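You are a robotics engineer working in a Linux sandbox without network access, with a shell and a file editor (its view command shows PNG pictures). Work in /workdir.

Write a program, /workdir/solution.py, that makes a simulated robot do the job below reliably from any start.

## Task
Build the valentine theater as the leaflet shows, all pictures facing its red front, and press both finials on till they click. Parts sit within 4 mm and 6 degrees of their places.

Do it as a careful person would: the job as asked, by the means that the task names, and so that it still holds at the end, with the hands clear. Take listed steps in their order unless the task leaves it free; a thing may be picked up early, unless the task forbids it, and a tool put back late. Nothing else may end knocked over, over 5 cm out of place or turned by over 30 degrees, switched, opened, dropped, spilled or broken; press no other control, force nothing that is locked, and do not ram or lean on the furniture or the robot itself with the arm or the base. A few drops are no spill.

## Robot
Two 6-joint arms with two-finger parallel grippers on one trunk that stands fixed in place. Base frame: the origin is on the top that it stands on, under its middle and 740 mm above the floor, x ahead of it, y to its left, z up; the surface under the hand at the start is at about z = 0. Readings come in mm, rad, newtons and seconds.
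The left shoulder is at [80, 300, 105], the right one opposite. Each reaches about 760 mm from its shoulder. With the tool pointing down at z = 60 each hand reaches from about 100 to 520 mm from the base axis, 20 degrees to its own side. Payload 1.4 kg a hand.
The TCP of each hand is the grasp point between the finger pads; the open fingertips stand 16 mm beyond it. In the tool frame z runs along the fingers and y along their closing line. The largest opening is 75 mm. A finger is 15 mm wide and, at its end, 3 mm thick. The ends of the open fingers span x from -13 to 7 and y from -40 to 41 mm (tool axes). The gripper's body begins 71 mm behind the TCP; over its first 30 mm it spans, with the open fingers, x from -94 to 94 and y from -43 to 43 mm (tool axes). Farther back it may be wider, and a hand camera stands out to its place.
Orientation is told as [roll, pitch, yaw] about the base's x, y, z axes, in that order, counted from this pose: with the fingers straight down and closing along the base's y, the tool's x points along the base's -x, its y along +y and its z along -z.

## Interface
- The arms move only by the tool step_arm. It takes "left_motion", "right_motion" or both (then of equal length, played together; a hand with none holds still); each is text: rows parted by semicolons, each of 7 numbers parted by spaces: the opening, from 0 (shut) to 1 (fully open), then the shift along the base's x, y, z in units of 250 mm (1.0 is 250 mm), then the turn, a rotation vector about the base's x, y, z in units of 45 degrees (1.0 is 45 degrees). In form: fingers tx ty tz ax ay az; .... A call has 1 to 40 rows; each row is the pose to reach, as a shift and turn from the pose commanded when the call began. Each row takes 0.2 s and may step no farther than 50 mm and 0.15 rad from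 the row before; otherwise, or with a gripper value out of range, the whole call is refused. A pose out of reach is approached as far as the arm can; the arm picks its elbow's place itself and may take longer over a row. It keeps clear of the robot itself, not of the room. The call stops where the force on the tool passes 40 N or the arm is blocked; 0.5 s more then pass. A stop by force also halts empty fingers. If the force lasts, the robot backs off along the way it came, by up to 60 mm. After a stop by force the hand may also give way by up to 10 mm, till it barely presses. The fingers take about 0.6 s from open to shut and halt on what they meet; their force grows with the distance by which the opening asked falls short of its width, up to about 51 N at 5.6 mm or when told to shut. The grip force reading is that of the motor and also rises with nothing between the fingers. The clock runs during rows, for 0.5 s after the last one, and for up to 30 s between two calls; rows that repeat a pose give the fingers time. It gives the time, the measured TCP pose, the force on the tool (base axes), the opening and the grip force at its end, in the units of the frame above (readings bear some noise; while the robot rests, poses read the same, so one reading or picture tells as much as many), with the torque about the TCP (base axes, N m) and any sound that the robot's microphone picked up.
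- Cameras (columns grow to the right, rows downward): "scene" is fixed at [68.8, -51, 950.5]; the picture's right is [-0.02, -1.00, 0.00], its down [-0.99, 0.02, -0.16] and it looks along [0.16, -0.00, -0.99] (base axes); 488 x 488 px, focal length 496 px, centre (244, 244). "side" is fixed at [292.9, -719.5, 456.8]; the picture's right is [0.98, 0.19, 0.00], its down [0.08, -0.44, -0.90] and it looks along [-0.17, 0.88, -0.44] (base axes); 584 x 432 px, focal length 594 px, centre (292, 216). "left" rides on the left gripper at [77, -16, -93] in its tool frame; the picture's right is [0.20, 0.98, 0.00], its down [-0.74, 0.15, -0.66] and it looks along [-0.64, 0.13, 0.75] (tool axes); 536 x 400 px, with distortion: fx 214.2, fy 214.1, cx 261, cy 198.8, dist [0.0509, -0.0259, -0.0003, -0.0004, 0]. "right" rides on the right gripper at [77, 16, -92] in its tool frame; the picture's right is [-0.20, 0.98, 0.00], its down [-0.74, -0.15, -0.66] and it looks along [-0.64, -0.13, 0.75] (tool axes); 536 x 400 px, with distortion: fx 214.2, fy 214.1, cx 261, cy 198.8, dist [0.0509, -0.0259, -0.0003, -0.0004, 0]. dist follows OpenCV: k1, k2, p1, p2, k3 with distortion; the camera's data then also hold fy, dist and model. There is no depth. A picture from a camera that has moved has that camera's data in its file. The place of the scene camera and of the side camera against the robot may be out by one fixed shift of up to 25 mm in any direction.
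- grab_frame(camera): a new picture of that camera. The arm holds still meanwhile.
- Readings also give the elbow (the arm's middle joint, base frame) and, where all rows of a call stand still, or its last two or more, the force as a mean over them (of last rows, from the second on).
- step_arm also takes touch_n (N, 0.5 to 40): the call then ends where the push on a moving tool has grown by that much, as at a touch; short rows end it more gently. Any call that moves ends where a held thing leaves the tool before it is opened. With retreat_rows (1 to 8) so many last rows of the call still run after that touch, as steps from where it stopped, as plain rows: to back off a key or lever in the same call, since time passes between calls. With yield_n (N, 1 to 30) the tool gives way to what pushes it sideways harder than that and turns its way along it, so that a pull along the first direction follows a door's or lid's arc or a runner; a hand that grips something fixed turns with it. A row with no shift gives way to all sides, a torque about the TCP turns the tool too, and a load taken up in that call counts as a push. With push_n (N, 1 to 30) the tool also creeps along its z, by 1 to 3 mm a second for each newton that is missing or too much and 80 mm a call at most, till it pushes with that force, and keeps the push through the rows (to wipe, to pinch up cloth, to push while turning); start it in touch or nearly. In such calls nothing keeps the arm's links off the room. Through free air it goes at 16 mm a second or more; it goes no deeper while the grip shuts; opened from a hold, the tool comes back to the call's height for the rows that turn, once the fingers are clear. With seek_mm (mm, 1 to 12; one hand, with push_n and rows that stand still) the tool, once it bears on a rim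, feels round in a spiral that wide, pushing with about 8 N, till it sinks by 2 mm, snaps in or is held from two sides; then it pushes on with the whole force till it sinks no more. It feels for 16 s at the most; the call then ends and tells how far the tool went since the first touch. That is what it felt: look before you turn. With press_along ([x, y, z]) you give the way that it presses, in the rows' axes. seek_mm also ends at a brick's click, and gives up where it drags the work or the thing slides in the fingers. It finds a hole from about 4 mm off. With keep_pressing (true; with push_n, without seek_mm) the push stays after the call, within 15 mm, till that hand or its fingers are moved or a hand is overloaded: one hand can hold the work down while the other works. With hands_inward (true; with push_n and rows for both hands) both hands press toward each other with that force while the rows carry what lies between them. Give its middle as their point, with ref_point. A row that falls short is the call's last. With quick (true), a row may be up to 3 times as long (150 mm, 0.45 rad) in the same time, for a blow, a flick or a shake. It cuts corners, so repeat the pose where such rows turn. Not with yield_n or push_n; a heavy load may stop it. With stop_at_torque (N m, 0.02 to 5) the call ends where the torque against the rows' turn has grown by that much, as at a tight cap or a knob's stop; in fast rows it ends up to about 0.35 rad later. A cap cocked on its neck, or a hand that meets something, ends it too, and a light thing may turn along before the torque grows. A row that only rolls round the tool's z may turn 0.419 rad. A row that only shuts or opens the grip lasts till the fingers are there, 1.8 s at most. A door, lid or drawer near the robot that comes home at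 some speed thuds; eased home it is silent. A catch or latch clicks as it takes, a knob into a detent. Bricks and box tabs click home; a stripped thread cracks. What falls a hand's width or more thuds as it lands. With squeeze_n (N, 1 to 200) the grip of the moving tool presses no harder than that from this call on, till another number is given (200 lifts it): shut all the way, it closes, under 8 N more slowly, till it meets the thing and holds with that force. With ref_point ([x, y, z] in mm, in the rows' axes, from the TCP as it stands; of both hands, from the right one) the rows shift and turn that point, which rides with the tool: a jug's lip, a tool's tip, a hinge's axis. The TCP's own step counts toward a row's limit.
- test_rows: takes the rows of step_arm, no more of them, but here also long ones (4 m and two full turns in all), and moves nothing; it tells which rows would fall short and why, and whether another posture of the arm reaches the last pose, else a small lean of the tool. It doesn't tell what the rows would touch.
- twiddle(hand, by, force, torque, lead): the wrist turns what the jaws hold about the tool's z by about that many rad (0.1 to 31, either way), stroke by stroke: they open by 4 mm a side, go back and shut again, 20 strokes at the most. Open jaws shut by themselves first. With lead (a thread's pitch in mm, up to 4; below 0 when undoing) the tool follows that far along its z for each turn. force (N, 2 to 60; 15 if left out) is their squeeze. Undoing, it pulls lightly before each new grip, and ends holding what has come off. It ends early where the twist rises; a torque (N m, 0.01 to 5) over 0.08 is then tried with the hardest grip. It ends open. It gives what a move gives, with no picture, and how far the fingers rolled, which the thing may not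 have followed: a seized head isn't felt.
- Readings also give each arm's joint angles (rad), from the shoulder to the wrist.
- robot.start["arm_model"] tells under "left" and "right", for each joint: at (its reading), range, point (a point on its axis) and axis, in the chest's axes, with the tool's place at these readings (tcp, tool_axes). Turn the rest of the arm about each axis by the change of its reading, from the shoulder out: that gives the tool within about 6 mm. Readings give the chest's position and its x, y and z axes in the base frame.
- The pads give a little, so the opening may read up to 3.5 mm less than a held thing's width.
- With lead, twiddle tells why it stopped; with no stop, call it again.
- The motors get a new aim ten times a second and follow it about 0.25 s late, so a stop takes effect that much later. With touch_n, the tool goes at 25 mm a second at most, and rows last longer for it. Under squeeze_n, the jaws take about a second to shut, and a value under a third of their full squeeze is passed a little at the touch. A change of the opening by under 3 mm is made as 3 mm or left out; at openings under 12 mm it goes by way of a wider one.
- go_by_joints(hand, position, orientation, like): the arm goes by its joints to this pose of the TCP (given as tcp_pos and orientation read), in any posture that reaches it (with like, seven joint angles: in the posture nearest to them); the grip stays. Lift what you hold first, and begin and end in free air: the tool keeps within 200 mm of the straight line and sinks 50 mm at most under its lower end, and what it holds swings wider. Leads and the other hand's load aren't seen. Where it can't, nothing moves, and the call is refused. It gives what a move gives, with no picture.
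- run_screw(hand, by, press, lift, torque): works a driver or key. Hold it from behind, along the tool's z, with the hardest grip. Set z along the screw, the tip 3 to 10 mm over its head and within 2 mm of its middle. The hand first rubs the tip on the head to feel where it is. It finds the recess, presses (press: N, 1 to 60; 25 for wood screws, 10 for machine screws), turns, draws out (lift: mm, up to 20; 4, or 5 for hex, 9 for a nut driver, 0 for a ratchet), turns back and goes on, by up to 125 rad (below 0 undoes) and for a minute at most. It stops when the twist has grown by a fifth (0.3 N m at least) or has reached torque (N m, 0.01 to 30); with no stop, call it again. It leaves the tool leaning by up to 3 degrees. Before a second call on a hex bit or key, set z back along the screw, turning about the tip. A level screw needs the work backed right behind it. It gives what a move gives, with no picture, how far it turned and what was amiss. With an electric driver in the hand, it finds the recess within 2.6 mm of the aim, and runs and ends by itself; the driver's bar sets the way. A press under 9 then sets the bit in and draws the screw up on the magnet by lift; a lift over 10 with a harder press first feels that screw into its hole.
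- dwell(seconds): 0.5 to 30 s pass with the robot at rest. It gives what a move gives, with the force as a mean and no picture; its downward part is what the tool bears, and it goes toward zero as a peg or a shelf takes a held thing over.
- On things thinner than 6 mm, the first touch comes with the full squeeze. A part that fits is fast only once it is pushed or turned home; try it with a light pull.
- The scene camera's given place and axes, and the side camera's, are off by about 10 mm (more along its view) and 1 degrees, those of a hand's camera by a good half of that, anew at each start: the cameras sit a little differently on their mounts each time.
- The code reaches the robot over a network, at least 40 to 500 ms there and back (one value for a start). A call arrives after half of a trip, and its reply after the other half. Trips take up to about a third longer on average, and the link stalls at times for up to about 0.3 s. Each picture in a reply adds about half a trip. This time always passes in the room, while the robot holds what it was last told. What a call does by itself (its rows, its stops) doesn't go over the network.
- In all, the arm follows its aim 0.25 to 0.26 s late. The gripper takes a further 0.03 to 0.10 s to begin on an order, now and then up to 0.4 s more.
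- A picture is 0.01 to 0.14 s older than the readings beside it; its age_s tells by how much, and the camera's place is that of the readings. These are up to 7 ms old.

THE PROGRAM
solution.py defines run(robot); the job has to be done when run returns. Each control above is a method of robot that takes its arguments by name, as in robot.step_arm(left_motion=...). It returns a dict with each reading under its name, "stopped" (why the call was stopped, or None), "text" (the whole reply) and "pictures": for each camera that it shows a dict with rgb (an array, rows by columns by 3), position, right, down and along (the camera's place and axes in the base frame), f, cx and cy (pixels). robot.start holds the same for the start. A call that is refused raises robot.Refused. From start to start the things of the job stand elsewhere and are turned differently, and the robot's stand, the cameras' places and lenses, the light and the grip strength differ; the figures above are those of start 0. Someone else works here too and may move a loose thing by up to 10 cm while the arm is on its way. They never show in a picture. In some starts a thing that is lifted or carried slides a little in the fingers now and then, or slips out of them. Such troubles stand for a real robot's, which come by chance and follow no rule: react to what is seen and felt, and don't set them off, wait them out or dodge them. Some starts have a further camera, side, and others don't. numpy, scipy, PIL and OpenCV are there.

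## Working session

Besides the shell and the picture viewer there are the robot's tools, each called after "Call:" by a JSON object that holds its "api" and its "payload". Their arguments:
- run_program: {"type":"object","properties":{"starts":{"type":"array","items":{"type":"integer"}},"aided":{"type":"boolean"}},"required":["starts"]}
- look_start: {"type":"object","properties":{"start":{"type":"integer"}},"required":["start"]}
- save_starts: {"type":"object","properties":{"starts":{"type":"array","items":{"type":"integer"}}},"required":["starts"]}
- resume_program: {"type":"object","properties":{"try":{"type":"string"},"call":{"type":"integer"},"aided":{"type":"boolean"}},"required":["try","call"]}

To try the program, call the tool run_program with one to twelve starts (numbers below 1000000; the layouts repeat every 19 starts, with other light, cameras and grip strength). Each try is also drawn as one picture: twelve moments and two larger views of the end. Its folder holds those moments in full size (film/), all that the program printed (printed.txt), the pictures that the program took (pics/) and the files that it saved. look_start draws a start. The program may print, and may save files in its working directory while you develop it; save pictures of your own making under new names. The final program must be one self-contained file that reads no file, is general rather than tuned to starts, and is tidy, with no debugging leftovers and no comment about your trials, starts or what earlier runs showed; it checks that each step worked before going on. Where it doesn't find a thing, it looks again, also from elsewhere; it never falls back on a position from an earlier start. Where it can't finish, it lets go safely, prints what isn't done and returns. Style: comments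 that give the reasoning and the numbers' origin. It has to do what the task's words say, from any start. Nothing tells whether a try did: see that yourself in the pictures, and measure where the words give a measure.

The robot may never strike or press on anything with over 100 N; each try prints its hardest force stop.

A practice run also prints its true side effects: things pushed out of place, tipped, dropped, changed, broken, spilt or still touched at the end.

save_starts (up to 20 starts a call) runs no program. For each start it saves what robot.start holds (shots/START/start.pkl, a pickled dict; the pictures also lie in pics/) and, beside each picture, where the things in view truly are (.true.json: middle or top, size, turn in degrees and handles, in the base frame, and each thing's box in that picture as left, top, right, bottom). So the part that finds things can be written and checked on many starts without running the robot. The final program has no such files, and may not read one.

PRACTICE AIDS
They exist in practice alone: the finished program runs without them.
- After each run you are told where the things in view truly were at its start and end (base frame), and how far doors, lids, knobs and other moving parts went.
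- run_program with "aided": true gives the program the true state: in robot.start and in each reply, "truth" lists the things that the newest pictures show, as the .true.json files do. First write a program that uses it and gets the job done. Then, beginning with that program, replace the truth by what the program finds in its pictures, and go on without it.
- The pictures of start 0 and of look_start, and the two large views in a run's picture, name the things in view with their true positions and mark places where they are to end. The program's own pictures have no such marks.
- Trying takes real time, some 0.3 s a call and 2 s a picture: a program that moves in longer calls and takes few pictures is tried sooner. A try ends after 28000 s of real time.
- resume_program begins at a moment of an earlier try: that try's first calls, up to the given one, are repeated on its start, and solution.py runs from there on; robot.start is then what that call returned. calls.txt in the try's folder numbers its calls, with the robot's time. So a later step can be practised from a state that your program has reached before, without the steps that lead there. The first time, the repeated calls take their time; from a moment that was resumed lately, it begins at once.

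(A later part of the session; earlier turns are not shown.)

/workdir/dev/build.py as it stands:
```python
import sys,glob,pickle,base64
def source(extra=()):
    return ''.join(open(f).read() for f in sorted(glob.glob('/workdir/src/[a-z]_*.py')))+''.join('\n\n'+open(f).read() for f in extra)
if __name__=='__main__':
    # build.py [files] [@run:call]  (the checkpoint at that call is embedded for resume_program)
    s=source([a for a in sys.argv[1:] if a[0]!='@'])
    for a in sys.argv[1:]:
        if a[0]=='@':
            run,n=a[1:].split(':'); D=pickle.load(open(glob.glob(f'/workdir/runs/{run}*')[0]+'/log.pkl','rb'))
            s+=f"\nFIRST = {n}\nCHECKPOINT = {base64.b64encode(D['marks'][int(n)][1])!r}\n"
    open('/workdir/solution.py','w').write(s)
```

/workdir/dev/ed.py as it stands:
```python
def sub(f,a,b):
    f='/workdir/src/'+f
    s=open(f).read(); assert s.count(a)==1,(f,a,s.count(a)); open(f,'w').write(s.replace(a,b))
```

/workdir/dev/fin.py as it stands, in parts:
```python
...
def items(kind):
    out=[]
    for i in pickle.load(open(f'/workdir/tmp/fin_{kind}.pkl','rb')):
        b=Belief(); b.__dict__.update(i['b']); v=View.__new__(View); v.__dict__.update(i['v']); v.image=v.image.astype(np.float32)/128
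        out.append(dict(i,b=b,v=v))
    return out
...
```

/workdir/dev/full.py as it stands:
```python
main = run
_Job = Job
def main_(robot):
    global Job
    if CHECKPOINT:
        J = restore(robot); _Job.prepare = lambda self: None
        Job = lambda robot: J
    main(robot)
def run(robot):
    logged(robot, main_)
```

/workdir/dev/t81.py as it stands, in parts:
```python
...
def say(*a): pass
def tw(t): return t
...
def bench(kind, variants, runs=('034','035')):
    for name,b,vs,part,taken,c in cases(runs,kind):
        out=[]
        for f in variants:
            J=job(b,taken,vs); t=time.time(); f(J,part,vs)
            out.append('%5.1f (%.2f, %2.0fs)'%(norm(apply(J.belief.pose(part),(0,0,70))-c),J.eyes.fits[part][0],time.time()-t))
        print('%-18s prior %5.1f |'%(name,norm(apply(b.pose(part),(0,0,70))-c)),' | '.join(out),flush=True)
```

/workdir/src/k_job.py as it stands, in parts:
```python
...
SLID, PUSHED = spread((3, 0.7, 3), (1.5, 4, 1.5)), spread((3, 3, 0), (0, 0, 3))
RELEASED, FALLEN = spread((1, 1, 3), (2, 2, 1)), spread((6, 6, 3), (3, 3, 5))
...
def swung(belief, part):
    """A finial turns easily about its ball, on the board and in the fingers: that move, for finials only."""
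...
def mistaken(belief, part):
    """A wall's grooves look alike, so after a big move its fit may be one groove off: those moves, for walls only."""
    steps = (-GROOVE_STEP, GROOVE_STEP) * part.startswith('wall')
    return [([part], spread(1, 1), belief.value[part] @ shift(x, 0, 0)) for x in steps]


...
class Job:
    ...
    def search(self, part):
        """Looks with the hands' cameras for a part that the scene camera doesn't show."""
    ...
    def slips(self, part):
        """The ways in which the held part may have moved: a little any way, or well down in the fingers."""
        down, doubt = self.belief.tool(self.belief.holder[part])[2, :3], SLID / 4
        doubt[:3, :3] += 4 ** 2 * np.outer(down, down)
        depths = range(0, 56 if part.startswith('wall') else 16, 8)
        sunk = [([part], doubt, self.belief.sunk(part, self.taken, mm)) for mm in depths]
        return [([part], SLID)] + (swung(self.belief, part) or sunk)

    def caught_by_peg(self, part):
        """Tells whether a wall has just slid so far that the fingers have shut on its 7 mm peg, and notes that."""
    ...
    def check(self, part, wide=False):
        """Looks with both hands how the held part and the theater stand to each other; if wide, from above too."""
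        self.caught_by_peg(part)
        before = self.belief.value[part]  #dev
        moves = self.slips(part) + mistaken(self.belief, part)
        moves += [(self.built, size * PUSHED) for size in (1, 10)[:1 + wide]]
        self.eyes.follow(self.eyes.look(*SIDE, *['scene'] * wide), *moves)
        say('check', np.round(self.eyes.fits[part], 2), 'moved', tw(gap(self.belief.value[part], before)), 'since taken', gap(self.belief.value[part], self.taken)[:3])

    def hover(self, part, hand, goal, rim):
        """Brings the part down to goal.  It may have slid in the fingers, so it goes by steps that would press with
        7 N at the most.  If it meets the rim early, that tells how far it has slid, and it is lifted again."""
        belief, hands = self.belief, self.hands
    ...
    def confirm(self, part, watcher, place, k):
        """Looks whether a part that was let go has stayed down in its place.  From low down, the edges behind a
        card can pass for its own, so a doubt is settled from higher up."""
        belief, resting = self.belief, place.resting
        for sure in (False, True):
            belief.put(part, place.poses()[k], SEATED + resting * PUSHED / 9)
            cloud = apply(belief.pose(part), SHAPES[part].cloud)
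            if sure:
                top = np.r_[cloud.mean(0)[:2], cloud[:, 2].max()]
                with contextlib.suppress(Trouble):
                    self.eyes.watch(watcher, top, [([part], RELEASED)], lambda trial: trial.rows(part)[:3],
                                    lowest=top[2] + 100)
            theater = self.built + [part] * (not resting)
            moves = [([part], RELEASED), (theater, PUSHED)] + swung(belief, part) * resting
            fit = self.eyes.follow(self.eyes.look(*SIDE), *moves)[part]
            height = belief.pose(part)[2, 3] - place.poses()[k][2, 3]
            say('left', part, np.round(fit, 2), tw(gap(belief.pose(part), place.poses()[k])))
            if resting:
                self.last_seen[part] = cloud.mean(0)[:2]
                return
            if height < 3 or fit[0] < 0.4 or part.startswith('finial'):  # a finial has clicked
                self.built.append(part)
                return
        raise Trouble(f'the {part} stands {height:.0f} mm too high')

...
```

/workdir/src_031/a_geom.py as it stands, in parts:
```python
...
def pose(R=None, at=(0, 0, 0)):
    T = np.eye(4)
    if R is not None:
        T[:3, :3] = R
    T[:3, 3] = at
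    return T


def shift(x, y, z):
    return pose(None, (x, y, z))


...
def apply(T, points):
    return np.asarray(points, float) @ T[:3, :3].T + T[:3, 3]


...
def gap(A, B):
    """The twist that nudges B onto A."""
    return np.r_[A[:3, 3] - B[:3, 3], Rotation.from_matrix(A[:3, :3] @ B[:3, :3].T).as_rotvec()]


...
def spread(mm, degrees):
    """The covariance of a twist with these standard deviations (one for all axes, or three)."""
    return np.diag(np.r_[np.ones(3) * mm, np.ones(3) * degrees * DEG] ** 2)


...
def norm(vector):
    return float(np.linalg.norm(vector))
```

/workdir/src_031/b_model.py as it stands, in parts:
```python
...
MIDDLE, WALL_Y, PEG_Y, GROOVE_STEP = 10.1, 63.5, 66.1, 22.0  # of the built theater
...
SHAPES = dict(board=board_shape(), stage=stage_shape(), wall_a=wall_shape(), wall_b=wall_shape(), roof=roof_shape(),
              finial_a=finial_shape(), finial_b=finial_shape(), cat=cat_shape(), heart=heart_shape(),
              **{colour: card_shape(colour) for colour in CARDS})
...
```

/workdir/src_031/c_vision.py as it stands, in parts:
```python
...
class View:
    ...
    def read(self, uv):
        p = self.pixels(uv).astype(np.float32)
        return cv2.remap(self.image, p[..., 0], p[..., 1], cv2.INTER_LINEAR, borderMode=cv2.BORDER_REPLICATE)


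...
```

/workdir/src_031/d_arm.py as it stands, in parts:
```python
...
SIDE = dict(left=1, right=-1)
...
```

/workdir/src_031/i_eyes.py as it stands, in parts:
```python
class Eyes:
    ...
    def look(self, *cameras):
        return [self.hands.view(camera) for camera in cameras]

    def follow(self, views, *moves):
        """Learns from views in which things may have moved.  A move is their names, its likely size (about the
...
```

```bash
cat /tmp/o1; echo; cat /tmp/o2
```

```text
034_start132@72    prior  16.6 |   0.5 (0.64,  9s) |   0.6 (0.65, 17s) |   0.6 (0.65, 20s)
034_start132@139   prior  27.6 |  20.8 (0.51,  8s) |  15.0 (0.55, 14s) |   1.0 (0.62, 27s)
/034_start33@73    prior   0.9 |   0.6 (0.68,  6s) |   0.6 (0.68,  5s) |   0.6 (0.68,  7s)
/034_start33@137   prior   0.7 |   0.5 (0.65,  7s) |   0.5 (0.64,  6s) |   0.5 (0.64,  8s)
/034_start33@192   prior   1.1 |   0.7 (0.74,  6s) |   0.7 (0.74,  6s) |   0.7 (0.74,  7s)
/034_start33@256   prior   0.8 |   0.4 (0.72,  5s) |   0.4 (0.72,  6s) |   0.4 (0.72,  6s)
/034_start58@71    prior  29.4 |  25.4 (0.37, 11s) |  22.1 (0.48, 19s) |  22.1 (0.48, 22s)
/034_start58@144   prior   0.6 |   0.3 (0.68,  7s) |   0.3 (0.68,  7s) |   0.3 (0.68,  9s)
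/034_start58@203   prior  20.3 |   0.3 (0.73,  8s) |   0.4 (0.73, 15s) |   0.4 (0.73, 18s)
/034_start58@488   prior  21.1 |   0.5 (0.74,  5s) |   0.5 (0.74,  9s) |   0.5 (0.74, 13s)
/034_start88@71    prior   0.4 |   0.2 (0.75,  7s) |   0.2 (0.75,  6s) |   0.2 (0.75,  8s)
/034_start88@144   prior   0.7 |   0.6 (0.69,  9s) |   0.6 (0.69,  9s) |   0.6 (0.69, 11s)
035_start127@74    prior   1.2 |   0.9 (0.67,  6s) |   0.9 (0.67,  6s) |   0.9 (0.67,  8s)
035_start127@143   prior  31.6 |  21.7 (0.50, 11s) |  14.5 (0.51, 17s) |  14.5 (0.51, 20s)
035_start127@212   prior  22.6 |   0.5 (0.76,  8s) |   0.5 (0.76, 14s) |   0.5 (0.76, 16s)
035_start132@102   prior  22.3 |   0.6 (0.73,  8s) |   0.6 (0.74, 12s) |   0.6 (0.74, 16s)
035_start137@52    prior   1.1 |   0.9 (0.77,  5s) |   0.9 (0.77,  4s) |   0.9 (0.77,  6s)

034_start132@60    prior  31.8 |  16.3 (0.41,  5s) |   0.7 (0.61, 13s) |  27.0 (0.39, 12s)
034_start132@124   prior  27.7 |  27.4 (0.16,  6s) |   7.9 (0.36,  9s) |   7.9 (0.36, 11s)
/034_start33@62    prior  18.6 |   1.3 (0.62,  5s) |   1.3 (0.62,  8s) |   1.3 (0.62, 10s)
/034_start33@112   prior  11.1 |   0.7 (0.41,  6s) |   0.7 (0.38, 11s) |   0.7 (0.38, 12s)
/034_start33@182   prior  39.0 |   2.0 (0.55,  4s) |   1.9 (0.56,  7s) |   1.9 (0.56,  8s)
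/034_start33@242   prior  36.4 |   1.4 (0.52,  4s) |   1.4 (0.52,  6s) |   1.4 (0.52,  7s)
/034_start58@62    prior  30.4 |  30.3 (0.11,  5s) |  30.3 (0.11,  5s) |   1.0 (0.58, 15s)
/034_start58@131   prior  18.1 |   2.6 (0.47,  4s) |   2.4 (0.49,  7s) |   2.4 (0.49,  8s)
/034_start58@192   prior  30.8 |  18.9 (0.48,  2s) |   1.9 (0.61,  7s) |   1.9 (0.61,  8s)
/034_start58@474   prior  45.5 |  22.2 (0.37,  3s) |   2.3 (0.55,  8s) |   2.3 (0.55, 11s)
/034_start88@58    prior  19.1 |   1.0 (0.57,  3s) |   1.0 (0.58,  6s) |   1.0 (0.58,  7s)
/034_start88@133   prior  19.2 |   2.6 (0.47,  5s) |   2.2 (0.45,  9s) |   2.2 (0.45, 11s)
035_start127@57    prior  19.1 |   1.0 (0.44,  3s) |   0.9 (0.44,  5s) |   0.9 (0.44,  7s)
035_start127@118   prior  28.3 |  29.8 (0.38,  4s) |  29.8 (0.38,  8s) |  29.8 (0.38,  9s)
035_start127@198   prior  31.8 |  19.6 (0.37,  2s) |   1.0 (0.59,  7s) |   1.0 (0.59,  8s)
035_start137@43    prior  37.9 |   1.9 (0.49,  3s) |   1.9 (0.49,  7s) |   1.9 (0.49,  8s)
035_start137@109   prior  31.0 |  29.9 (0.34,  6s) |  30.2 (0.34, 11s) |  28.5 (0.33, 14s)
035_start137@179   prior  18.2 |   0.8 (0.50,  4s) |   0.7 (0.49,  7s) |   0.7 (0.49, 10s)
035_start140@47    prior  38.5 |   1.6 (0.45,  4s) |   1.7 (0.43,  9s) |   1.7 (0.43, 10s)
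035_start140@112   prior  28.4 |  28.7 (0.14,  7s) |  28.7 (0.14,  7s) |  28.7 (0.14,  8s)
035_start140@232   prior  16.6 |   1.2 (0.59,  4s) |   1.5 (0.60,  6s) |   1.5 (0.60,  8s)
035_start143@60    prior  28.2 |  29.0 (0.34,  5s) |  27.2 (0.37, 10s) |  25.3 (0.38, 12s)
035_start143@128   prior  28.4 |  28.6 (0.10,  4s) |  28.5 (0.10,  4s) |  25.3 (0.35,  5s)
/035_start58@64    prior  38.3 |   1.1 (0.55,  3s) |   1.2 (0.55,  5s) |   1.2 (0.55,  7s)
/035_start58@154   prior  27.6 |  23.8 (0.36,  3s) |  26.2 (0.36,  6s) |  12.6 (0.40,  7s)
/035_start58@217   prior  19.9 |   0.9 (0.57,  4s) |   0.9 (0.56,  8s) |   0.9 (0.56, 10s)
/035_start58@359   prior  38.8 |   1.6 (0.46,  4s) |   1.8 (0.46,  6s) |   1.8 (0.46,  7s)
```

```bash
pkill -f b1.py; cd /workdir; cat > /tmp/e3.py <<'E'
exec(open('/workdir/dev/ed.py').read())
sub('k_job.py','''    steps = (-GROOVE_STEP, GROOVE_STEP) * part.startswith('wall')
    return [([part], spread(1, 1), belief.value[part] @ shift(x, 0, 0)) for x in steps]
''','''    steps, doubt = (-GROOVE_STEP, GROOVE_STEP) * part.startswith('wall'), SLID if part in belief.holder else PUSHED
    return [([part], doubt, belief.value[part] @ shift(x, 0, 0)) for x in steps]
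''')
sub('k_job.py','''        """Looks with both hands how the held part and the theater stand to each other; if wide, from above too."""
        self.caught_by_peg(part)
        before = self.belief.value[part]  #dev
        moves = self.slips(part) + mistaken(self.belief, part)
        moves += [(self.built, size * PUSHED) for size in (1, 10)[:1 + wide]]
        self.eyes.follow(self.eyes.look(*SIDE, *['scene'] * wide), *moves)
        say('check', np.round(self.eyes.fits[part], 2), 'moved', tw(gap(self.belief.value[part], before)), 'since taken', gap(self.belief.value[part], self.taken)[:3])
''','''        """Looks with both hands how the held part and the theater stand to each other; if wide, from above too.
        One fit may not catch all of a big move, so then it looks again."""
        belief, pushes = self.belief, [(self.built, size * PUSHED) for size in (1, 10)[:1 + wide]]
        self.caught_by_peg(part)
        for _ in range(3):
            before, views = belief.value[part], self.eyes.look(*SIDE, *['scene'] * wide)
            self.eyes.follow(views, *self.slips(part), *mistaken(belief, part), *pushes)
            say('check', np.round(self.eyes.fits[part], 2), 'moved', tw(gap(self.belief.value[part], before)), 'since taken', gap(self.belief.value[part], self.taken)[:3])
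            if norm(gap(belief.value[part], before)[:3]) < 8:
                break
''')
sub('k_job.py','''        belief, resting = self.belief, place.resting
        for sure in (False, True):
''','''        belief, resting, seen = self.belief, place.resting, []
        for sure in (False, True):
''')
sub('k_job.py','''            moves = [([part], RELEASED), (theater, PUSHED)] + swung(belief, part) * resting
            fit = self.eyes.follow(self.eyes.look(*SIDE), *moves)[part]
            height = belief.pose(part)[2, 3] - place.poses()[k][2, 3]
            say('left', part, np.round(fit, 2), tw(gap(belief.pose(part), place.poses()[k])))
''','''            moves = [([part], RELEASED), (theater, PUSHED)] + swung(belief, part) * resting + seen
            fit = self.eyes.follow(self.eyes.look(*SIDE), *moves)[part]
            seen = [([part], RELEASED / 4, belief.pose(part)), *mistaken(belief, part)]
            height = apply(belief.pose(part) - place.poses()[k], SHAPES[part].cloud)[:, 2].max()
            say('left', part, np.round(fit, 2), tw(gap(belief.pose(part), place.poses()[k])), round(height, 1))
''')
E
python3 /tmp/e3.py; grep -h "\] left " runs/032*/said.txt runs/023*/said.txt | python3 -c "
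import sys,re,numpy as np,collections
o=collections.defaultdict(list)
for l in sys.stdin:
    m=re.search(r'left (\w+) \[(.*?)\] \[(.*?)\]',l); v=np.array(m.group(3).split(),float); p=m.group(1)
    ex=dict(w=(62,6),r=(66,80),f=(9,9),c=(1.5,62),h=(1.5,25)).get(p[0],(1.5,62)) if p!='cat' else (1.5,11)
    o[p].append((v[2],v[2]+abs(v[3])*.01745*ex[1]+abs(v[4])*.01745*ex[0]))
for p,v in o.items(): v=np.array(v); print(p,len(v),np.sort(v[:,0])[-3:].round(1),np.sort(v[:,1])[-4:].round(1))
"
cat > /tmp/b1.py <<'E'
exec(open('/workdir/dev/t81.py').read())
_c=cases
def cases(r,k):
    for c in _c(r,k):
        if norm(apply(c[1].pose(c[3]),(0,0,70))-c[5])>5: yield c
def now(J,part,vs): J.check(part)
bench('check',[now],runs=sys.argv[1:])
E
(OMP_NUM_THREADS=1 timeout 400 python3 /tmp/b1.py 034 035_start12 > /tmp/o1 2>&1 &  OMP_NUM_THREADS=1 timeout 400 python3 /tmp/b1.py 035_start13 035_start14 035_start5 > /tmp/o2 2>&1; wait); cat /tmp/o1 /tmp/o2
```

```text
wall_a 47 [0.5 0.5 0.5] [0.6 0.6 0.6 0.6]
wall_b 23 [0.4 0.5 0.5] [0.5 0.5 0.6 0.7]
blue 23 [0.1 0.2 0.2] [0.2 0.2 0.2 0.3]
yellow 23 [0.1 0.1 1.5] [0.2 0.2 0.3 1.5]
green 25 [2.2 4.  5.8] [0.5 2.2 4.9 6. ]
pink 23 [0.2 0.2 0.3] [0.3 0.3 0.3 0.3]
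curtain 24 [0.1 0.2 3.4] [0.2 0.2 0.5 4.8]
roof 23 [0.8 0.8 0.8] [0.8 0.9 0.9 0.9]
finial_a 31 [0.8 0.9 0.9] [0.8 0.9 0.9 0.9]
finial_b 24 [0.8 0.8 0.9] [0.8 0.8 0.8 0.9]
cat 30 [0.2 0.2 0.3] [0.2 0.2 0.2 0.3]
heart 24 [0.4 0.4 0.4] [0.4 0.4 0.5 0.5]
034_start132@72    prior  16.6 |   0.6 (0.65, 18s)
034_start132@139   prior  27.6 |  14.9 (0.55, 14s)
/034_start58@71    prior  29.4 |  22.1 (0.49, 22s)
/034_start58@203   prior  20.3 |   0.4 (0.73, 16s)
/034_start58@488   prior  21.1 |   0.5 (0.74, 10s)
035_start127@143   prior  31.6 |   8.0 (0.53, 18s)
035_start127@212   prior  22.6 |   0.5 (0.76, 16s)
035_start132@102   prior  22.3 |   0.6 (0.73, 14s)
035_start137@126   prior  30.2 |   0.8 (0.69, 32s)
035_start140@129   prior  28.4 |  21.8 (0.43, 14s)
035_start143@81    prior  26.0 |   1.0 (0.63, 11s)
035_start143@151   prior  15.4 |   9.5 (0.58,  9s)
/035_start58@165   prior  27.5 |  19.2 (0.51, 15s)
```

```bash
cd /workdir; cat > /tmp/e4.py <<'E'
exec(open('/workdir/dev/ed.py').read())
sub('k_job.py','''    """A wall's grooves look alike, so after a big move its fit may be one groove off: those moves, for walls only."""
    steps, doubt = (-GROOVE_STEP, GROOVE_STEP) * part.startswith('wall'), SLID if part in belief.holder else PUSHED
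    return [([part], doubt, belief.value[part] @ shift(x, 0, 0)) for x in steps]
''','''    """After a big move, a wall's fit may lie one groove off, or off along them: those moves, for walls only."""
    held = part in belief.holder
    steps = [(-GROOVE_STEP, 0, 0), (GROOVE_STEP, 0, 0)] + [(0, 0, -11), (0, 0, 11)] * held
    return [([part], SLID if held else PUSHED, belief.value[part] @ shift(*step))
            for step in steps if part.startswith('wall')]
''')
E
python3 /tmp/e4.py; (OMP_NUM_THREADS=1 timeout 500 python3 /tmp/b1.py 034 035_start12 > /tmp/o1 2>&1 &  OMP_NUM_THREADS=1 timeout 500 python3 /tmp/b1.py 035_start13 035_start14 035_start5 > /tmp/o2 2>&1; wait); cat /tmp/o1 /tmp/o2
```

```text
034_start132@72    prior  16.6 |   0.6 (0.65, 21s)
034_start132@139   prior  27.6 |   1.0 (0.62, 25s)
/034_start58@71    prior  29.4 |   1.0 (0.70, 40s)
/034_start58@203   prior  20.3 |   0.4 (0.73, 20s)
/034_start58@488   prior  21.1 |   0.5 (0.74, 13s)
035_start127@143   prior  31.6 |   1.2 (0.65, 29s)
035_start127@212   prior  22.6 |   0.5 (0.76, 18s)
035_start132@102   prior  22.3 |   0.6 (0.73, 17s)
035_start137@126   prior  30.2 |   0.9 (0.69, 40s)
035_start140@129   prior  28.4 |  21.8 (0.43, 16s)
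035_start143@81    prior  26.0 |   1.0 (0.63, 14s)
035_start143@151   prior  15.4 |   9.5 (0.58, 11s)
/035_start58@165   prior  27.5 |   0.6 (0.65, 26s)
```

```bash
cd /workdir; rm -rf src_036; cp -r src src_036; python3 dev/final.py /tmp/final.py; python3 dev/build.py dev/harness.py dev/full.py
```

```text
undefined set()
never read {'_', '__init__', 'run'}
attributes never read set()
2126 lines, longest 120 over 130: 0
```

Call:
{"api": "run_program", "payload": {"starts": [132,145,146,147,148,149,150,151,152,153,154,155], "aided": true}}

```text
start 132: the program ran to its end; ended at 1568 s after 823 calls; force stops 0; side effects: none; picture: runs/036_start132/film.png
truly, at the start (base frame, mm): grooved side wall middle [367.0, 140.0, 76.0], turned -90.0 degrees; grooved side wall middle [367.0, 220.0, 76.0], turned -90.0 degrees; red scenery card middle [343.0, -205.0, 60.0], turned -90.0 degrees; pink scenery card middle [267.0, -205.0, 60.0], turned -90.0 degrees; green scenery card middle [419.0, -205.0, 60.0], turned -90.0 degrees; yellow scenery card middle [305.0, -205.0, 60.0], turned -90.0 degrees; blue scenery card middle [384.0, -205.0, 60.0], turned -90.0 degrees; theater roof middle [207.0, 190.0, 17.0], turned -90.0 degrees; gold heart crest middle [195.0, -272.0, 35.0], turned -90.0 degrees; cat actor figure middle [195.0, -198.0, 43.0], turned -90.0 degrees; gold finial middle [220.0, -135.0, 23.0], turned -90.0 degrees; gold finial middle [168.0, -135.0, 23.0], turned -90.0 degrees; tea towel middle [293.0, 427.0, 22.0], its own corners [[429.0, 441.0, 1.0], [309.0, 489.0, 1.0], [166.0, 343.0, 1.0], [273.0, 480.0, 30.0]], 20% lying open; theater stage middle [293.0, -10.0, 16.0], turned -90.0 degrees; theater board middle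 [295.0, -10.0, 10.0], turned -90.0 degrees; theater leaflet middle [560.0, -10.0, 133.0], turned -90.0 degrees
truly, at the end (base frame, mm): grooved side wall middle [305.0, -73.0, 82.0], turned 90.0 degrees; grooved side wall middle [305.0, 54.0, 82.0], turned -90.0 degrees; red scenery card middle [261.0, -10.0, 80.0], turned -90.0 degrees; pink scenery card middle [283.0, -10.0, 80.0], turned -90.0 degrees; green scenery card middle [305.0, -10.0, 80.0], turned -90.0 degrees; yellow scenery card middle [327.0, -10.0, 80.0], turned -90.0 degrees; blue scenery card middle [349.0, -10.0, 80.0], turned -90.0 degrees; theater roof middle [305.0, -10.0, 146.0], turned -90.0 degrees; gold heart crest middle [305.0, -10.0, 169.0], turned -90.0 degrees; cat actor figure middle [225.0, -41.0, 49.0], turned -90.0 degrees; gold finial middle [305.0, 57.0, 157.0], turned -71.0 degrees; gold finial middle [305.0, -76.0, 157.0], turned -76.0 degrees; tea towel middle [293.0, 427.0, 22.0], its own corners [[429.0, 441.0, 1.0], [309.0, 489.0, 1.0], [166.0, 343.0, 1.0], [273.0, 480.0, 30.0]], 20% lying open
The theater is built.

start 145: the program ran to its end; ended at 1484 s after 772 calls; force stops 0; side effects: none; picture: runs/036_start145/film.png
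truly, at the start (base frame, mm): grooved side wall middle [417.0, 190.0, 76.0], turned -90.0 degrees; grooved side wall middle [417.0, 270.0, 76.0], turned -90.0 degrees; red scenery card middle [393.0, -155.0, 60.0], turned -90.0 degrees; pink scenery card middle [317.0, -155.0, 60.0], turned -90.0 degrees; green scenery card middle [469.0, -155.0, 60.0], turned -90.0 degrees; yellow scenery card middle [355.0, -155.0, 60.0], turned -90.0 degrees; blue scenery card middle [434.0, -155.0, 60.0], turned -90.0 degrees; theater roof middle [257.0, 240.0, 17.0], turned -90.0 degrees; gold heart crest middle [245.0, -222.0, 35.0], turned -90.0 degrees; cat actor figure middle [245.0, -148.0, 43.0], turned -90.0 degrees; gold finial middle [270.0, -85.0, 23.0], turned -90.0 degrees; gold finial middle [218.0, -85.0, 23.0], turned -90.0 degrees; tea towel middle [343.0, 477.0, 22.0], its own corners [[479.0, 491.0, 1.0], [359.0, 539.0, 1.0], [216.0, 393.0, 1.0], [323.0, 530.0, 30.0]], 20% lying open; theater stage middle [343.0, 40.0, 16.0], turned -90.0 degrees; theater board middle [345.0, 40.0, 10.0], turned -90.0 degrees; theater leaflet middle [610.0, 40.0, 133.0], turned -90.0 degrees
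truly, at the end (base frame, mm): grooved side wall middle [355.0, -24.0, 82.0], turned 90.0 degrees; grooved side wall middle [355.0, 104.0, 82.0], turned -90.0 degrees; red scenery card middle [311.0, 40.0, 80.0], turned -90.0 degrees; pink scenery card middle [333.0, 40.0, 80.0], turned -90.0 degrees; green scenery card middle [355.0, 40.0, 80.0], turned -90.0 degrees; yellow scenery card middle [377.0, 40.0, 80.0], turned -90.0 degrees; blue scenery card middle [399.0, 40.0, 80.0], turned -90.0 degrees; theater roof middle [355.0, 40.0, 146.0], turned -90.0 degrees; gold heart crest middle [355.0, 40.0, 169.0], turned -90.0 degrees; cat actor figure middle [275.0, 9.0, 49.0], turned -90.0 degrees; gold finial middle [355.0, 106.0, 157.0], turned -84.0 degrees; gold finial middle [355.0, -27.0, 157.0], turned -167.0 degrees; tea towel middle [343.0, 477.0, 22.0], its own corners [[479.0, 491.0, 1.0], [359.0, 539.0, 1.0], [216.0, 393.0, 1.0], [323.0, 530.0, 30.0]], 20% lying open
The theater is built.

start 146: the program ran to its end; ended at 1390 s after 787 calls; force stops 0; side effects: none; picture: runs/036_start146/film.png
truly, at the start (base frame, mm): grooved side wall middle [367.0, 140.0, 76.0], turned -90.0 degrees; grooved side wall middle [367.0, 220.0, 76.0], turned -90.0 degrees; red scenery card middle [343.0, -205.0, 60.0], turned -90.0 degrees; pink scenery card middle [267.0, -205.0, 60.0], turned -90.0 degrees; green scenery card middle [419.0, -205.0, 60.0], turned -90.0 degrees; yellow scenery card middle [305.0, -205.0, 60.0], turned -90.0 degrees; blue scenery card middle [384.0, -205.0, 60.0], turned -90.0 degrees; theater roof middle [207.0, 190.0, 17.0], turned -90.0 degrees; gold heart crest middle [195.0, -272.0, 35.0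], turned -90.0 degrees; cat actor figure middle [195.0, -198.0, 43.0], turned -90.0 degrees; gold finial middle [220.0, -135.0, 23.0], turned -90.0 degrees; gold finial middle [168.0, -135.0, 23.0], turned -90.0 degrees; tea towel middle [293.0, 427.0, 22.0], its own corners [[429.0, 441.0, 1.0], [309.0, 489.0, 1.0], [166.0, 343.0, 1.0], [273.0, 480.0, 30.0]], 20% lying open; theater stage middle [293.0, -10.0, 16.0], turned -90.0 degrees; theater board middle [295.0, -10.0, 10.0], turned -90.0 degrees; theater leaflet middle [560.0, -10.0, 133.0], turned -90.0 degrees
truly, at the end (base frame, mm): grooved side wall middle [305.0, -74.0, 82.0], turned 90.0 degrees; grooved side wall middle [305.0, 54.0, 82.0], turned -90.0 degrees; red scenery card middle [262.0, -10.0, 80.0], turned -90.0 degrees; pink scenery card middle [284.0, -10.0, 80.0], turned -90.0 degrees; green scenery card middle [306.0, -10.0, 80.0], turned -90.0 degrees; yellow scenery card middle [328.0, -10.0, 80.0], turned -90.0 degrees; blue scenery card middle [350.0, -10.0, 80.0], turned -90.0 degrees; theater roof middle [305.0, -10.0, 146.0], turned -90.0 degrees; gold heart crest middle [305.0, -10.0, 169.0], turned -90.0 degrees; cat actor figure middle [225.0, -41.0, 49.0], turned -90.0 degrees; gold finial middle [305.0, 56.0, 157.0], turned -71.0 degrees; gold finial middle [305.0, -76.0, 157.0], turned -74.0 degrees; tea towel middle [293.0, 427.0, 22.0], its own corners [[429.0, 441.0, 1.0], [309.0, 489.0, 1.0], [166.0, 343.0, 1.0], [273.0, 480.0, 30.0]], 20% lying open
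The theater is built.

start 147: the program ran to its end; ended at 1373 s after 764 calls; force stops 0; side effects: none; picture: runs/036_start147/film.png
truly, at the start (base frame, mm): grooved side wall middle [417.0, 240.0, 76.0], turned -90.0 degrees; grooved side wall middle [417.0, 320.0, 76.0], turned -90.0 degrees; red scenery card middle [393.0, -105.0, 60.0], turned -90.0 degrees; pink scenery card middle [317.0, -105.0, 60.0], turned -90.0 degrees; green scenery card middle [469.0, -105.0, 60.0], turned -90.0 degrees; yellow scenery card middle [355.0, -105.0, 60.0], turned -90.0 degrees; blue scenery card middle [434.0, -105.0, 60.0], turned -90.0 degrees; theater roof middle [257.0, 290.0, 17.0], turned -90.0 degrees; gold heart crest middle [245.0, -172.0, 35.0], turned -90.0 degrees; cat actor figure middle [245.0, -98.0, 43.0], turned -90.0 degrees; gold finial middle [270.0, -35.0, 23.0], turned -90.0 degrees; gold finial middle [218.0, -35.0, 23.0], turned -90.0 degrees; theater stage middle [343.0, 90.0, 16.0], turned -90.0 degrees; theater board middle [345.0, 90.0, 10.0], turned -90.0 degrees; tea towel middle [343.0, 527.0, 22.0], its own corners [[479.0, 541.0, 1.0], [359.0, 589.0, 1.0], [216.0, 443.0, 1.0], [323.0, 580.0, 30.0]], 20% lying open; theater leaflet middle [610.0, 90.0, 133.0], turned -90.0 degrees
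truly, at the end (base frame, mm): grooved side wall middle [355.0, 27.0, 82.0], turned 90.0 degrees; grooved side wall middle [356.0, 154.0, 82.0], turned -90.0 degrees; red scenery card middle [312.0, 91.0, 80.0], turned -90.0 degrees; pink scenery card middle [334.0, 91.0, 80.0], turned -90.0 degrees; green scenery card middle [356.0, 91.0, 80.0], turned -90.0 degrees; yellow scenery card middle [378.0, 91.0, 80.0], turned -90.0 degrees; blue scenery card middle [400.0, 91.0, 80.0], turned -90.0 degrees; theater roof middle [356.0, 91.0, 146.0], turned -91.0 degrees; gold heart crest middle [356.0, 90.0, 169.0], turned -91.0 degrees; cat actor figure middle [275.0, 59.0, 49.0], turned -90.0 degrees; gold finial middle [356.0, 157.0, 157.0], turned -177.0 degrees; gold finial middle [355.0, 24.0, 157.0], turned -94.0 degrees; tea towel middle [343.0, 527.0, 22.0], its own corners [[479.0, 541.0, 1.0], [359.0, 589.0, 1.0], [216.0, 443.0, 1.0], [323.0, 580.0, 30.0]], 20% lying open
The theater is built.

start 148: the program ran to its end; ended at 1415 s after 789 calls; force stops 0; side effects: none; picture: runs/036_start148/film.png
truly, at the start (base frame, mm): grooved side wall middle [417.0, 190.0, 76.0], turned -90.0 degrees; grooved side wall middle [417.0, 270.0, 76.0], turned -90.0 degrees; red scenery card middle [393.0, -155.0, 60.0], turned -90.0 degrees; pink scenery card middle [317.0, -155.0, 60.0], turned -90.0 degrees; green scenery card middle [469.0, -155.0, 60.0], turned -90.0 degrees; yellow scenery card middle [355.0, -155.0, 60.0], turned -90.0 degrees; blue scenery card middle [434.0, -155.0, 60.0], turned -90.0 degrees; theater roof middle [257.0, 240.0, 17.0], turned -90.0 degrees; gold heart crest middle [245.0, -222.0, 35.0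], turned -90.0 degrees; cat actor figure middle [245.0, -148.0, 43.0], turned -90.0 degrees; gold finial middle [270.0, -85.0, 23.0], turned -90.0 degrees; gold finial middle [218.0, -85.0, 23.0], turned -90.0 degrees; tea towel middle [343.0, 477.0, 22.0], its own corners [[479.0, 491.0, 1.0], [359.0, 539.0, 1.0], [216.0, 393.0, 1.0], [323.0, 530.0, 30.0]], 20% lying open; theater stage middle [343.0, 40.0, 16.0], turned -90.0 degrees; theater board middle [345.0, 40.0, 10.0], turned -90.0 degrees; theater leaflet middle [610.0, 40.0, 133.0], turned -90.0 degrees
truly, at the end (base frame, mm): grooved side wall middle [355.0, -24.0, 82.0], turned 90.0 degrees; grooved side wall middle [355.0, 104.0, 82.0], turned -90.0 degrees; red scenery card middle [311.0, 40.0, 80.0], turned -90.0 degrees; pink scenery card middle [333.0, 40.0, 80.0], turned -90.0 degrees; green scenery card middle [355.0, 40.0, 80.0], turned -90.0 degrees; yellow scenery card middle [377.0, 40.0, 80.0], turned -90.0 degrees; blue scenery card middle [399.0, 40.0, 80.0], turned -90.0 degrees; theater roof middle [355.0, 40.0, 146.0], turned -90.0 degrees; gold heart crest middle [355.0, 39.0, 169.0], turned -90.0 degrees; cat actor figure middle [275.0, 9.0, 49.0], turned -91.0 degrees; gold finial middle [355.0, 106.0, 157.0], turned -89.0 degrees; gold finial middle [355.0, -26.0, 157.0], turned 179.0 degrees; tea towel middle [343.0, 477.0, 22.0], its own corners [[479.0, 491.0, 1.0], [359.0, 539.0, 1.0], [216.0, 393.0, 1.0], [323.0, 530.0, 30.0]], 20% lying open
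The theater is built.

start 149: the program ran to its end; ended at 1543 s after 826 calls; force stops 0; side effects: none; picture: runs/036_start149/film.png
truly, at the start (base frame, mm): grooved side wall middle [367.0, 140.0, 76.0], turned -90.0 degrees; grooved side wall middle [367.0, 220.0, 76.0], turned -90.0 degrees; red scenery card middle [343.0, -205.0, 60.0], turned -90.0 degrees; pink scenery card middle [267.0, -205.0, 60.0], turned -90.0 degrees; green scenery card middle [419.0, -205.0, 60.0], turned -90.0 degrees; yellow scenery card middle [305.0, -205.0, 60.0], turned -90.0 degrees; blue scenery card middle [384.0, -205.0, 60.0], turned -90.0 degrees; theater roof middle [207.0, 190.0, 17.0], turned -90.0 degrees; gold heart crest middle [195.0, -272.0, 35.0], turned -90.0 degrees; cat actor figure middle [195.0, -198.0, 43.0], turned -90.0 degrees; gold finial middle [220.0, -135.0, 23.0], turned -90.0 degrees; gold finial middle [168.0, -135.0, 23.0], turned -90.0 degrees; tea towel middle [293.0, 427.0, 22.0], its own corners [[429.0, 441.0, 1.0], [309.0, 489.0, 1.0], [166.0, 343.0, 1.0], [273.0, 480.0, 30.0]], 20% lying open; theater stage middle [293.0, -10.0, 16.0], turned -90.0 degrees; theater board middle [295.0, -10.0, 10.0], turned -90.0 degrees; theater leaflet middle [560.0, -10.0, 133.0], turned -90.0 degrees
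truly, at the end (base frame, mm): grooved side wall middle [305.0, -74.0, 82.0], turned 90.0 degrees; grooved side wall middle [305.0, 54.0, 82.0], turned -90.0 degrees; red scenery card middle [261.0, -10.0, 80.0], turned -90.0 degrees; pink scenery card middle [283.0, -10.0, 80.0], turned -90.0 degrees; green scenery card middle [305.0, -11.0, 80.0], turned -90.0 degrees; yellow scenery card middle [327.0, -11.0, 80.0], turned -90.0 degrees; blue scenery card middle [349.0, -11.0, 80.0], turned -90.0 degrees; theater roof middle [304.0, -10.0, 146.0], turned -90.0 degrees; gold heart crest middle [304.0, -11.0, 169.0], turned -90.0 degrees; cat actor figure middle [225.0, -41.0, 49.0], turned -90.0 degrees; gold finial middle [305.0, 56.0, 157.0], turned -172.0 degrees; gold finial middle [305.0, -77.0, 157.0], turned -163.0 degrees; tea towel middle [293.0, 427.0, 22.0], its own corners [[429.0, 441.0, 1.0], [309.0, 489.0, 1.0], [166.0, 343.0, 1.0], [273.0, 480.0, 30.0]], 20% lying open
The theater is built.

start 150: the program ran to its end; ended at 1444 s after 779 calls; force stops 0; side effects: none; picture: runs/036_start150/film.png
truly, at the start (base frame, mm): grooved side wall middle [417.0, 190.0, 76.0], turned -90.0 degrees; grooved side wall middle [417.0, 270.0, 76.0], turned -90.0 degrees; red scenery card middle [393.0, -155.0, 60.0], turned -90.0 degrees; pink scenery card middle [317.0, -155.0, 60.0], turned -90.0 degrees; green scenery card middle [469.0, -155.0, 60.0], turned -90.0 degrees; yellow scenery card middle [355.0, -155.0, 60.0], turned -90.0 degrees; blue scenery card middle [434.0, -155.0, 60.0], turned -90.0 degrees; theater roof middle [257.0, 240.0, 17.0], turned -90.0 degrees; gold heart crest middle [245.0, -222.0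, 35.0], turned -90.0 degrees; cat actor figure middle [245.0, -148.0, 43.0], turned -90.0 degrees; gold finial middle [270.0, -85.0, 23.0], turned -90.0 degrees; gold finial middle [218.0, -85.0, 23.0], turned -90.0 degrees; tea towel middle [343.0, 477.0, 22.0], its own corners [[479.0, 491.0, 1.0], [359.0, 539.0, 1.0], [216.0, 393.0, 1.0], [323.0, 530.0, 30.0]], 20% lying open; theater stage middle [343.0, 40.0, 16.0], turned -90.0 degrees; theater board middle [345.0, 40.0, 10.0], turned -90.0 degrees; theater leaflet middle [610.0, 40.0, 133.0], turned -90.0 degrees
truly, at the end (base frame, mm): grooved side wall middle [355.0, -24.0, 82.0], turned 90.0 degrees; grooved side wall middle [355.0, 104.0, 82.0], turned -90.0 degrees; red scenery card middle [312.0, 41.0, 80.0], turned -90.0 degrees; pink scenery card middle [333.0, 41.0, 80.0], turned -90.0 degrees; green scenery card middle [355.0, 41.0, 80.0], turned -90.0 degrees; yellow scenery card middle [377.0, 41.0, 80.0], turned -90.0 degrees; blue scenery card middle [399.0, 41.0, 80.0], turned -90.0 degrees; theater roof middle [355.0, 40.0, 146.0], turned -90.0 degrees; gold heart crest middle [355.0, 41.0, 169.0], turned -90.0 degrees; cat actor figure middle [275.0, 9.0, 49.0], turned -90.0 degrees; gold finial middle [355.0, 107.0, 157.0], turned -86.0 degrees; gold finial middle [355.0, -26.0, 157.0], turned -164.0 degrees; tea towel middle [343.0, 477.0, 22.0], its own corners [[479.0, 491.0, 1.0], [359.0, 539.0, 1.0], [216.0, 393.0, 1.0], [323.0, 530.0, 30.0]], 20% lying open
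Setback: the pink stops 101 mm above its place.
The theater is built.

start 151: the program ran to its end; ended at 1357 s after 803 calls; force stops 0; side effects: none; picture: runs/036_start151/film.png
truly, at the start (base frame, mm): grooved side wall middle [367.0, 140.0, 76.0], turned -90.0 degrees; grooved side wall middle [367.0, 220.0, 76.0], turned -90.0 degrees; red scenery card middle [343.0, -205.0, 60.0], turned -90.0 degrees; pink scenery card middle [267.0, -205.0, 60.0], turned -90.0 degrees; green scenery card middle [419.0, -205.0, 60.0], turned -90.0 degrees; yellow scenery card middle [305.0, -205.0, 60.0], turned -90.0 degrees; blue scenery card middle [384.0, -205.0, 60.0], turned -90.0 degrees; theater roof middle [207.0, 190.0, 17.0], turned -90.0 degrees; gold heart crest middle [195.0, -272.0, 35.0], turned -90.0 degrees; cat actor figure middle [195.0, -198.0, 43.0], turned -90.0 degrees; gold finial middle [220.0, -135.0, 23.0], turned -90.0 degrees; gold finial middle [168.0, -135.0, 23.0], turned -90.0 degrees; tea towel middle [293.0, 427.0, 22.0], its own corners [[429.0, 441.0, 1.0], [309.0, 489.0, 1.0], [166.0, 343.0, 1.0], [273.0, 480.0, 30.0]], 20% lying open; theater stage middle [293.0, -10.0, 16.0], turned -90.0 degrees; theater board middle [295.0, -10.0, 10.0], turned -90.0 degrees; theater leaflet middle [560.0, -10.0, 133.0], turned -90.0 degrees
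truly, at the end (base frame, mm): grooved side wall middle [305.0, -73.0, 82.0], turned 90.0 degrees; grooved side wall middle [305.0, 54.0, 82.0], turned -90.0 degrees; red scenery card middle [262.0, -10.0, 80.0], turned -90.0 degrees; pink scenery card middle [284.0, -10.0, 80.0], turned -90.0 degrees; green scenery card middle [306.0, -10.0, 80.0], turned -90.0 degrees; yellow scenery card middle [328.0, -10.0, 80.0], turned -90.0 degrees; blue scenery card middle [350.0, -10.0, 80.0], turned -90.0 degrees; theater roof middle [305.0, -10.0, 146.0], turned -90.0 degrees; gold heart crest middle [305.0, -10.0, 169.0], turned -90.0 degrees; cat actor figure middle [225.0, -41.0, 49.0], turned -90.0 degrees; gold finial middle [305.0, 57.0, 157.0], turned -66.0 degrees; gold finial middle [305.0, -76.0, 157.0], turned -65.0 degrees; tea towel middle [293.0, 427.0, 22.0], its own corners [[429.0, 441.0, 1.0], [309.0, 489.0, 1.0], [166.0, 343.0, 1.0], [273.0, 480.0, 30.0]], 20% lying open
Setback: the pink stops 100 mm above its place.
The theater is built.

start 152: the program ran to its end; ended at 1505 s after 860 calls; force stops 0; side effects: none; picture: runs/036_start152/film.png
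truly, at the start (base frame, mm): grooved side wall middle [367.0, 140.0, 76.0], turned -90.0 degrees; grooved side wall middle [367.0, 220.0, 76.0], turned -90.0 degrees; red scenery card middle [343.0, -205.0, 60.0], turned -90.0 degrees; pink scenery card middle [267.0, -205.0, 60.0], turned -90.0 degrees; green scenery card middle [419.0, -205.0, 60.0], turned -90.0 degrees; yellow scenery card middle [305.0, -205.0, 60.0], turned -90.0 degrees; blue scenery card middle [384.0, -205.0, 60.0], turned -90.0 degrees; theater roof middle [207.0, 190.0, 17.0], turned -90.0 degrees; gold heart crest middle [195.0, -272.0, 35.0], turned -90.0 degrees; cat actor figure middle [195.0, -198.0, 43.0], turned -90.0 degrees; gold finial middle [236.0, -154.0, 16.0], turned 153.0 degrees; gold finial middle [153.0, -138.0, 16.0], turned 109.0 degrees; tea towel middle [293.0, 427.0, 22.0], its own corners [[429.0, 441.0, 1.0], [309.0, 489.0, 1.0], [166.0, 343.0, 1.0], [273.0, 480.0, 30.0]], 20% lying open; theater stage middle [293.0, -10.0, 16.0], turned -90.0 degrees; theater board middle [295.0, -10.0, 10.0], turned -90.0 degrees; theater leaflet middle [560.0, -10.0, 133.0], turned -90.0 degrees
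truly, at the end (base frame, mm): grooved side wall middle [305.0, -74.0, 82.0], turned 90.0 degrees; grooved side wall middle [306.0, 54.0, 82.0], turned -90.0 degrees; red scenery card middle [262.0, -10.0, 80.0], turned -90.0 degrees; pink scenery card middle [284.0, -10.0, 80.0], turned -90.0 degrees; green scenery card middle [306.0, -10.0, 80.0], turned -90.0 degrees; yellow scenery card middle [327.0, -10.0, 80.0], turned -90.0 degrees; blue scenery card middle [350.0, -10.0, 80.0], turned -90.0 degrees; theater roof middle [305.0, -10.0, 146.0], turned -90.0 degrees; gold heart crest middle [305.0, -11.0, 169.0], turned -90.0 degrees; cat actor figure middle [225.0, -41.0, 49.0], turned -90.0 degrees; gold finial middle [306.0, 56.0, 157.0], turned -160.0 degrees; gold finial middle [305.0, -77.0, 157.0], turned 162.0 degrees; tea towel middle [293.0, 427.0, 22.0], its own corners [[429.0, 441.0, 1.0], [309.0, 489.0, 1.0], [166.0, 343.0, 1.0], [273.0, 480.0, 30.0]], 20% lying open
The theater is built.

start 153: the program ran to its end; ended at 1479 s after 819 calls; force stops 0; side effects: none; picture: runs/036_start153/film.png
truly, at the start (base frame, mm): grooved side wall middle [417.0, 190.0, 76.0], turned -90.0 degrees; grooved side wall middle [417.0, 270.0, 76.0], turned -90.0 degrees; red scenery card middle [393.0, -155.0, 60.0], turned -90.0 degrees; pink scenery card middle [317.0, -155.0, 60.0], turned -90.0 degrees; green scenery card middle [470.0, -155.0, 60.0], turned -90.0 degrees; yellow scenery card middle [355.0, -155.0, 60.0], turned -90.0 degrees; blue scenery card middle [434.0, -155.0, 60.0], turned -90.0 degrees; theater roof middle [235.0, 289.0, 17.0], turned -24.0 degrees; gold heart crest middle [245.0, -222.0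, 35.0], turned -90.0 degrees; cat actor figure middle [245.0, -148.0, 43.0], turned -90.0 degrees; gold finial middle [288.0, -99.0, 16.0], turned -139.0 degrees; gold finial middle [218.0, -85.0, 23.0], turned -90.0 degrees; tea towel middle [343.0, 477.0, 22.0], its own corners [[479.0, 491.0, 1.0], [359.0, 539.0, 1.0], [216.0, 393.0, 1.0], [323.0, 530.0, 30.0]], 20% lying open; theater stage middle [343.0, 40.0, 16.0], turned -90.0 degrees; theater board middle [345.0, 40.0, 10.0], turned -90.0 degrees; theater leaflet middle [611.0, 31.0, 133.0], turned -90.0 degrees
truly, at the end (base frame, mm): grooved side wall middle [355.0, -24.0, 82.0], turned 90.0 degrees; grooved side wall middle [355.0, 104.0, 82.0], turned -90.0 degrees; red scenery card middle [311.0, 39.0, 80.0], turned -90.0 degrees; pink scenery card middle [333.0, 39.0, 80.0], turned -90.0 degrees; green scenery card middle [355.0, 39.0, 80.0], turned -90.0 degrees; yellow scenery card middle [377.0, 39.0, 80.0], turned -90.0 degrees; blue scenery card middle [399.0, 39.0, 80.0], turned -90.0 degrees; theater roof middle [355.0, 40.0, 146.0], turned -90.0 degrees; gold heart crest middle [355.0, 40.0, 169.0], turned -90.0 degrees; cat actor figure middle [275.0, 9.0, 49.0], turned -90.0 degrees; gold finial middle [355.0, 106.0, 157.0], turned 177.0 degrees; gold finial middle [355.0, -27.0, 157.0], turned -170.0 degrees; tea towel middle [343.0, 477.0, 22.0], its own corners [[479.0, 491.0, 1.0], [359.0, 539.0, 1.0], [216.0, 393.0, 1.0], [323.0, 530.0, 30.0]], 20% lying open
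The theater is built.

start 154: the program ran to its end; ended at 1364 s after 804 calls; force stops 0; side effects: none; picture: runs/036_start154/film.png
truly, at the start (base frame, mm): grooved side wall middle [571.0, 193.0, 76.0], turned -135.0 degrees; grooved side wall middle [627.0, 250.0, 76.0], turned -135.0 degrees; red scenery card middle [310.0, -34.0, 60.0], turned -135.0 degrees; pink scenery card middle [256.0, 20.0, 60.0], turned -135.0 degrees; green scenery card middle [364.0, -88.0, 60.0], turned -135.0 degrees; yellow scenery card middle [283.0, -7.0, 60.0], turned -135.0 degrees; blue scenery card middle [339.0, -63.0, 60.0], turned -135.0 degrees; theater roof middle [464.0, 431.0, 16.0], turned 119.0 degrees; gold heart crest middle [158.0, 23.0, 35.0], turned -135.0 degrees; cat actor figure middle [210.0, 76.0, 43.0], turned -135.0 degrees; gold finial middle [272.0, 103.0, 23.0], turned -135.0 degrees; gold finial middle [235.0, 139.0, 23.0], turned -135.0 degrees; theater stage middle [412.0, 139.0, 16.0], turned -135.0 degrees; theater board middle [414.0, 138.0, 10.0], turned -135.0 degrees; tea towel middle [721.0, 448.0, 22.0], its own corners [[828.0, 362.0, 1.0], [777.0, 481.0, 1.0], [572.0, 478.0, 1.0], [745.0, 500.0, 30.0]], 20% lying open; theater leaflet middle [601.0, -49.0, 133.0], turned -135.0 degrees
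truly, at the end (base frame, mm): grooved side wall middle [376.0, 86.0, 82.0], turned 45.0 degrees; grooved side wall middle [466.0, 176.0, 82.0], turned -135.0 degrees; red scenery card middle [390.0, 163.0, 80.0], turned -135.0 degrees; pink scenery card middle [406.0, 147.0, 80.0], turned -135.0 degrees; green scenery card middle [422.0, 131.0, 80.0], turned -135.0 degrees; yellow scenery card middle [437.0, 116.0, 80.0], turned -135.0 degrees; blue scenery card middle [453.0, 100.0, 80.0], turned -135.0 degrees; theater roof middle [421.0, 131.0, 146.0], turned 45.0 degrees; gold heart crest middle [421.0, 131.0, 169.0], turned -135.0 degrees; cat actor figure middle [343.0, 164.0, 49.0], turned -135.0 degrees; gold finial middle [468.0, 178.0, 157.0], turned -132.0 degrees; gold finial middle [374.0, 84.0, 157.0], turned -137.0 degrees; theater leaflet middle [601.0, -49.0, 133.0], turned -135.0 degrees; theater stage middle [412.0, 139.0, 16.0], turned -135.0 degrees
The theater is built.

start 155: the program ran to its end; ended at 1347 s after 765 calls; force stops 0; side effects: none; picture: runs/036_start155/film.png
truly, at the start (base frame, mm): grooved side wall middle [367.0, 190.0, 76.0], turned -90.0 degrees; grooved side wall middle [367.0, 270.0, 76.0], turned -90.0 degrees; red scenery card middle [343.0, -155.0, 60.0], turned -90.0 degrees; pink scenery card middle [267.0, -155.0, 60.0], turned -90.0 degrees; green scenery card middle [419.0, -155.0, 60.0], turned -90.0 degrees; yellow scenery card middle [305.0, -155.0, 60.0], turned -90.0 degrees; blue scenery card middle [384.0, -155.0, 60.0], turned -90.0 degrees; theater roof middle [207.0, 240.0, 17.0], turned -90.0 degrees; gold heart crest middle [195.0, -222.0, 35.0], turned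 -90.0 degrees; cat actor figure middle [195.0, -148.0, 43.0], turned -90.0 degrees; gold finial middle [220.0, -85.0, 23.0], turned -90.0 degrees; gold finial middle [168.0, -85.0, 23.0], turned -90.0 degrees; tea towel middle [293.0, 477.0, 22.0], its own corners [[429.0, 491.0, 1.0], [309.0, 539.0, 1.0], [166.0, 393.0, 1.0], [273.0, 530.0, 30.0]], 20% lying open; theater stage middle [293.0, 40.0, 16.0], turned -90.0 degrees; theater board middle [295.0, 40.0, 10.0], turned -90.0 degrees; theater leaflet middle [565.0, 29.0, 133.0], turned -91.0 degrees
truly, at the end (base frame, mm): grooved side wall middle [305.0, -24.0, 82.0], turned 90.0 degrees; grooved side wall middle [305.0, 104.0, 82.0], turned -90.0 degrees; red scenery card middle [261.0, 40.0, 80.0], turned -90.0 degrees; pink scenery card middle [283.0, 40.0, 80.0], turned -90.0 degrees; green scenery card middle [305.0, 40.0, 80.0], turned -90.0 degrees; yellow scenery card middle [327.0, 40.0, 80.0], turned -90.0 degrees; blue scenery card middle [349.0, 40.0, 80.0], turned -90.0 degrees; theater roof middle [305.0, 40.0, 146.0], turned -90.0 degrees; gold heart crest middle [305.0, 40.0, 169.0], turned -89.0 degrees; cat actor figure middle [225.0, 9.0, 49.0], turned -90.0 degrees; gold finial middle [305.0, 106.0, 157.0], turned -93.0 degrees; gold finial middle [305.0, -27.0, 157.0], turned -68.0 degrees; tea towel middle [293.0, 477.0, 22.0], its own corners [[429.0, 491.0, 1.0], [309.0, 539.0, 1.0], [166.0, 393.0, 1.0], [273.0, 530.0, 30.0]], 20% lying open
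Setback: the roof is not where it was seen.
The theater is built.
```

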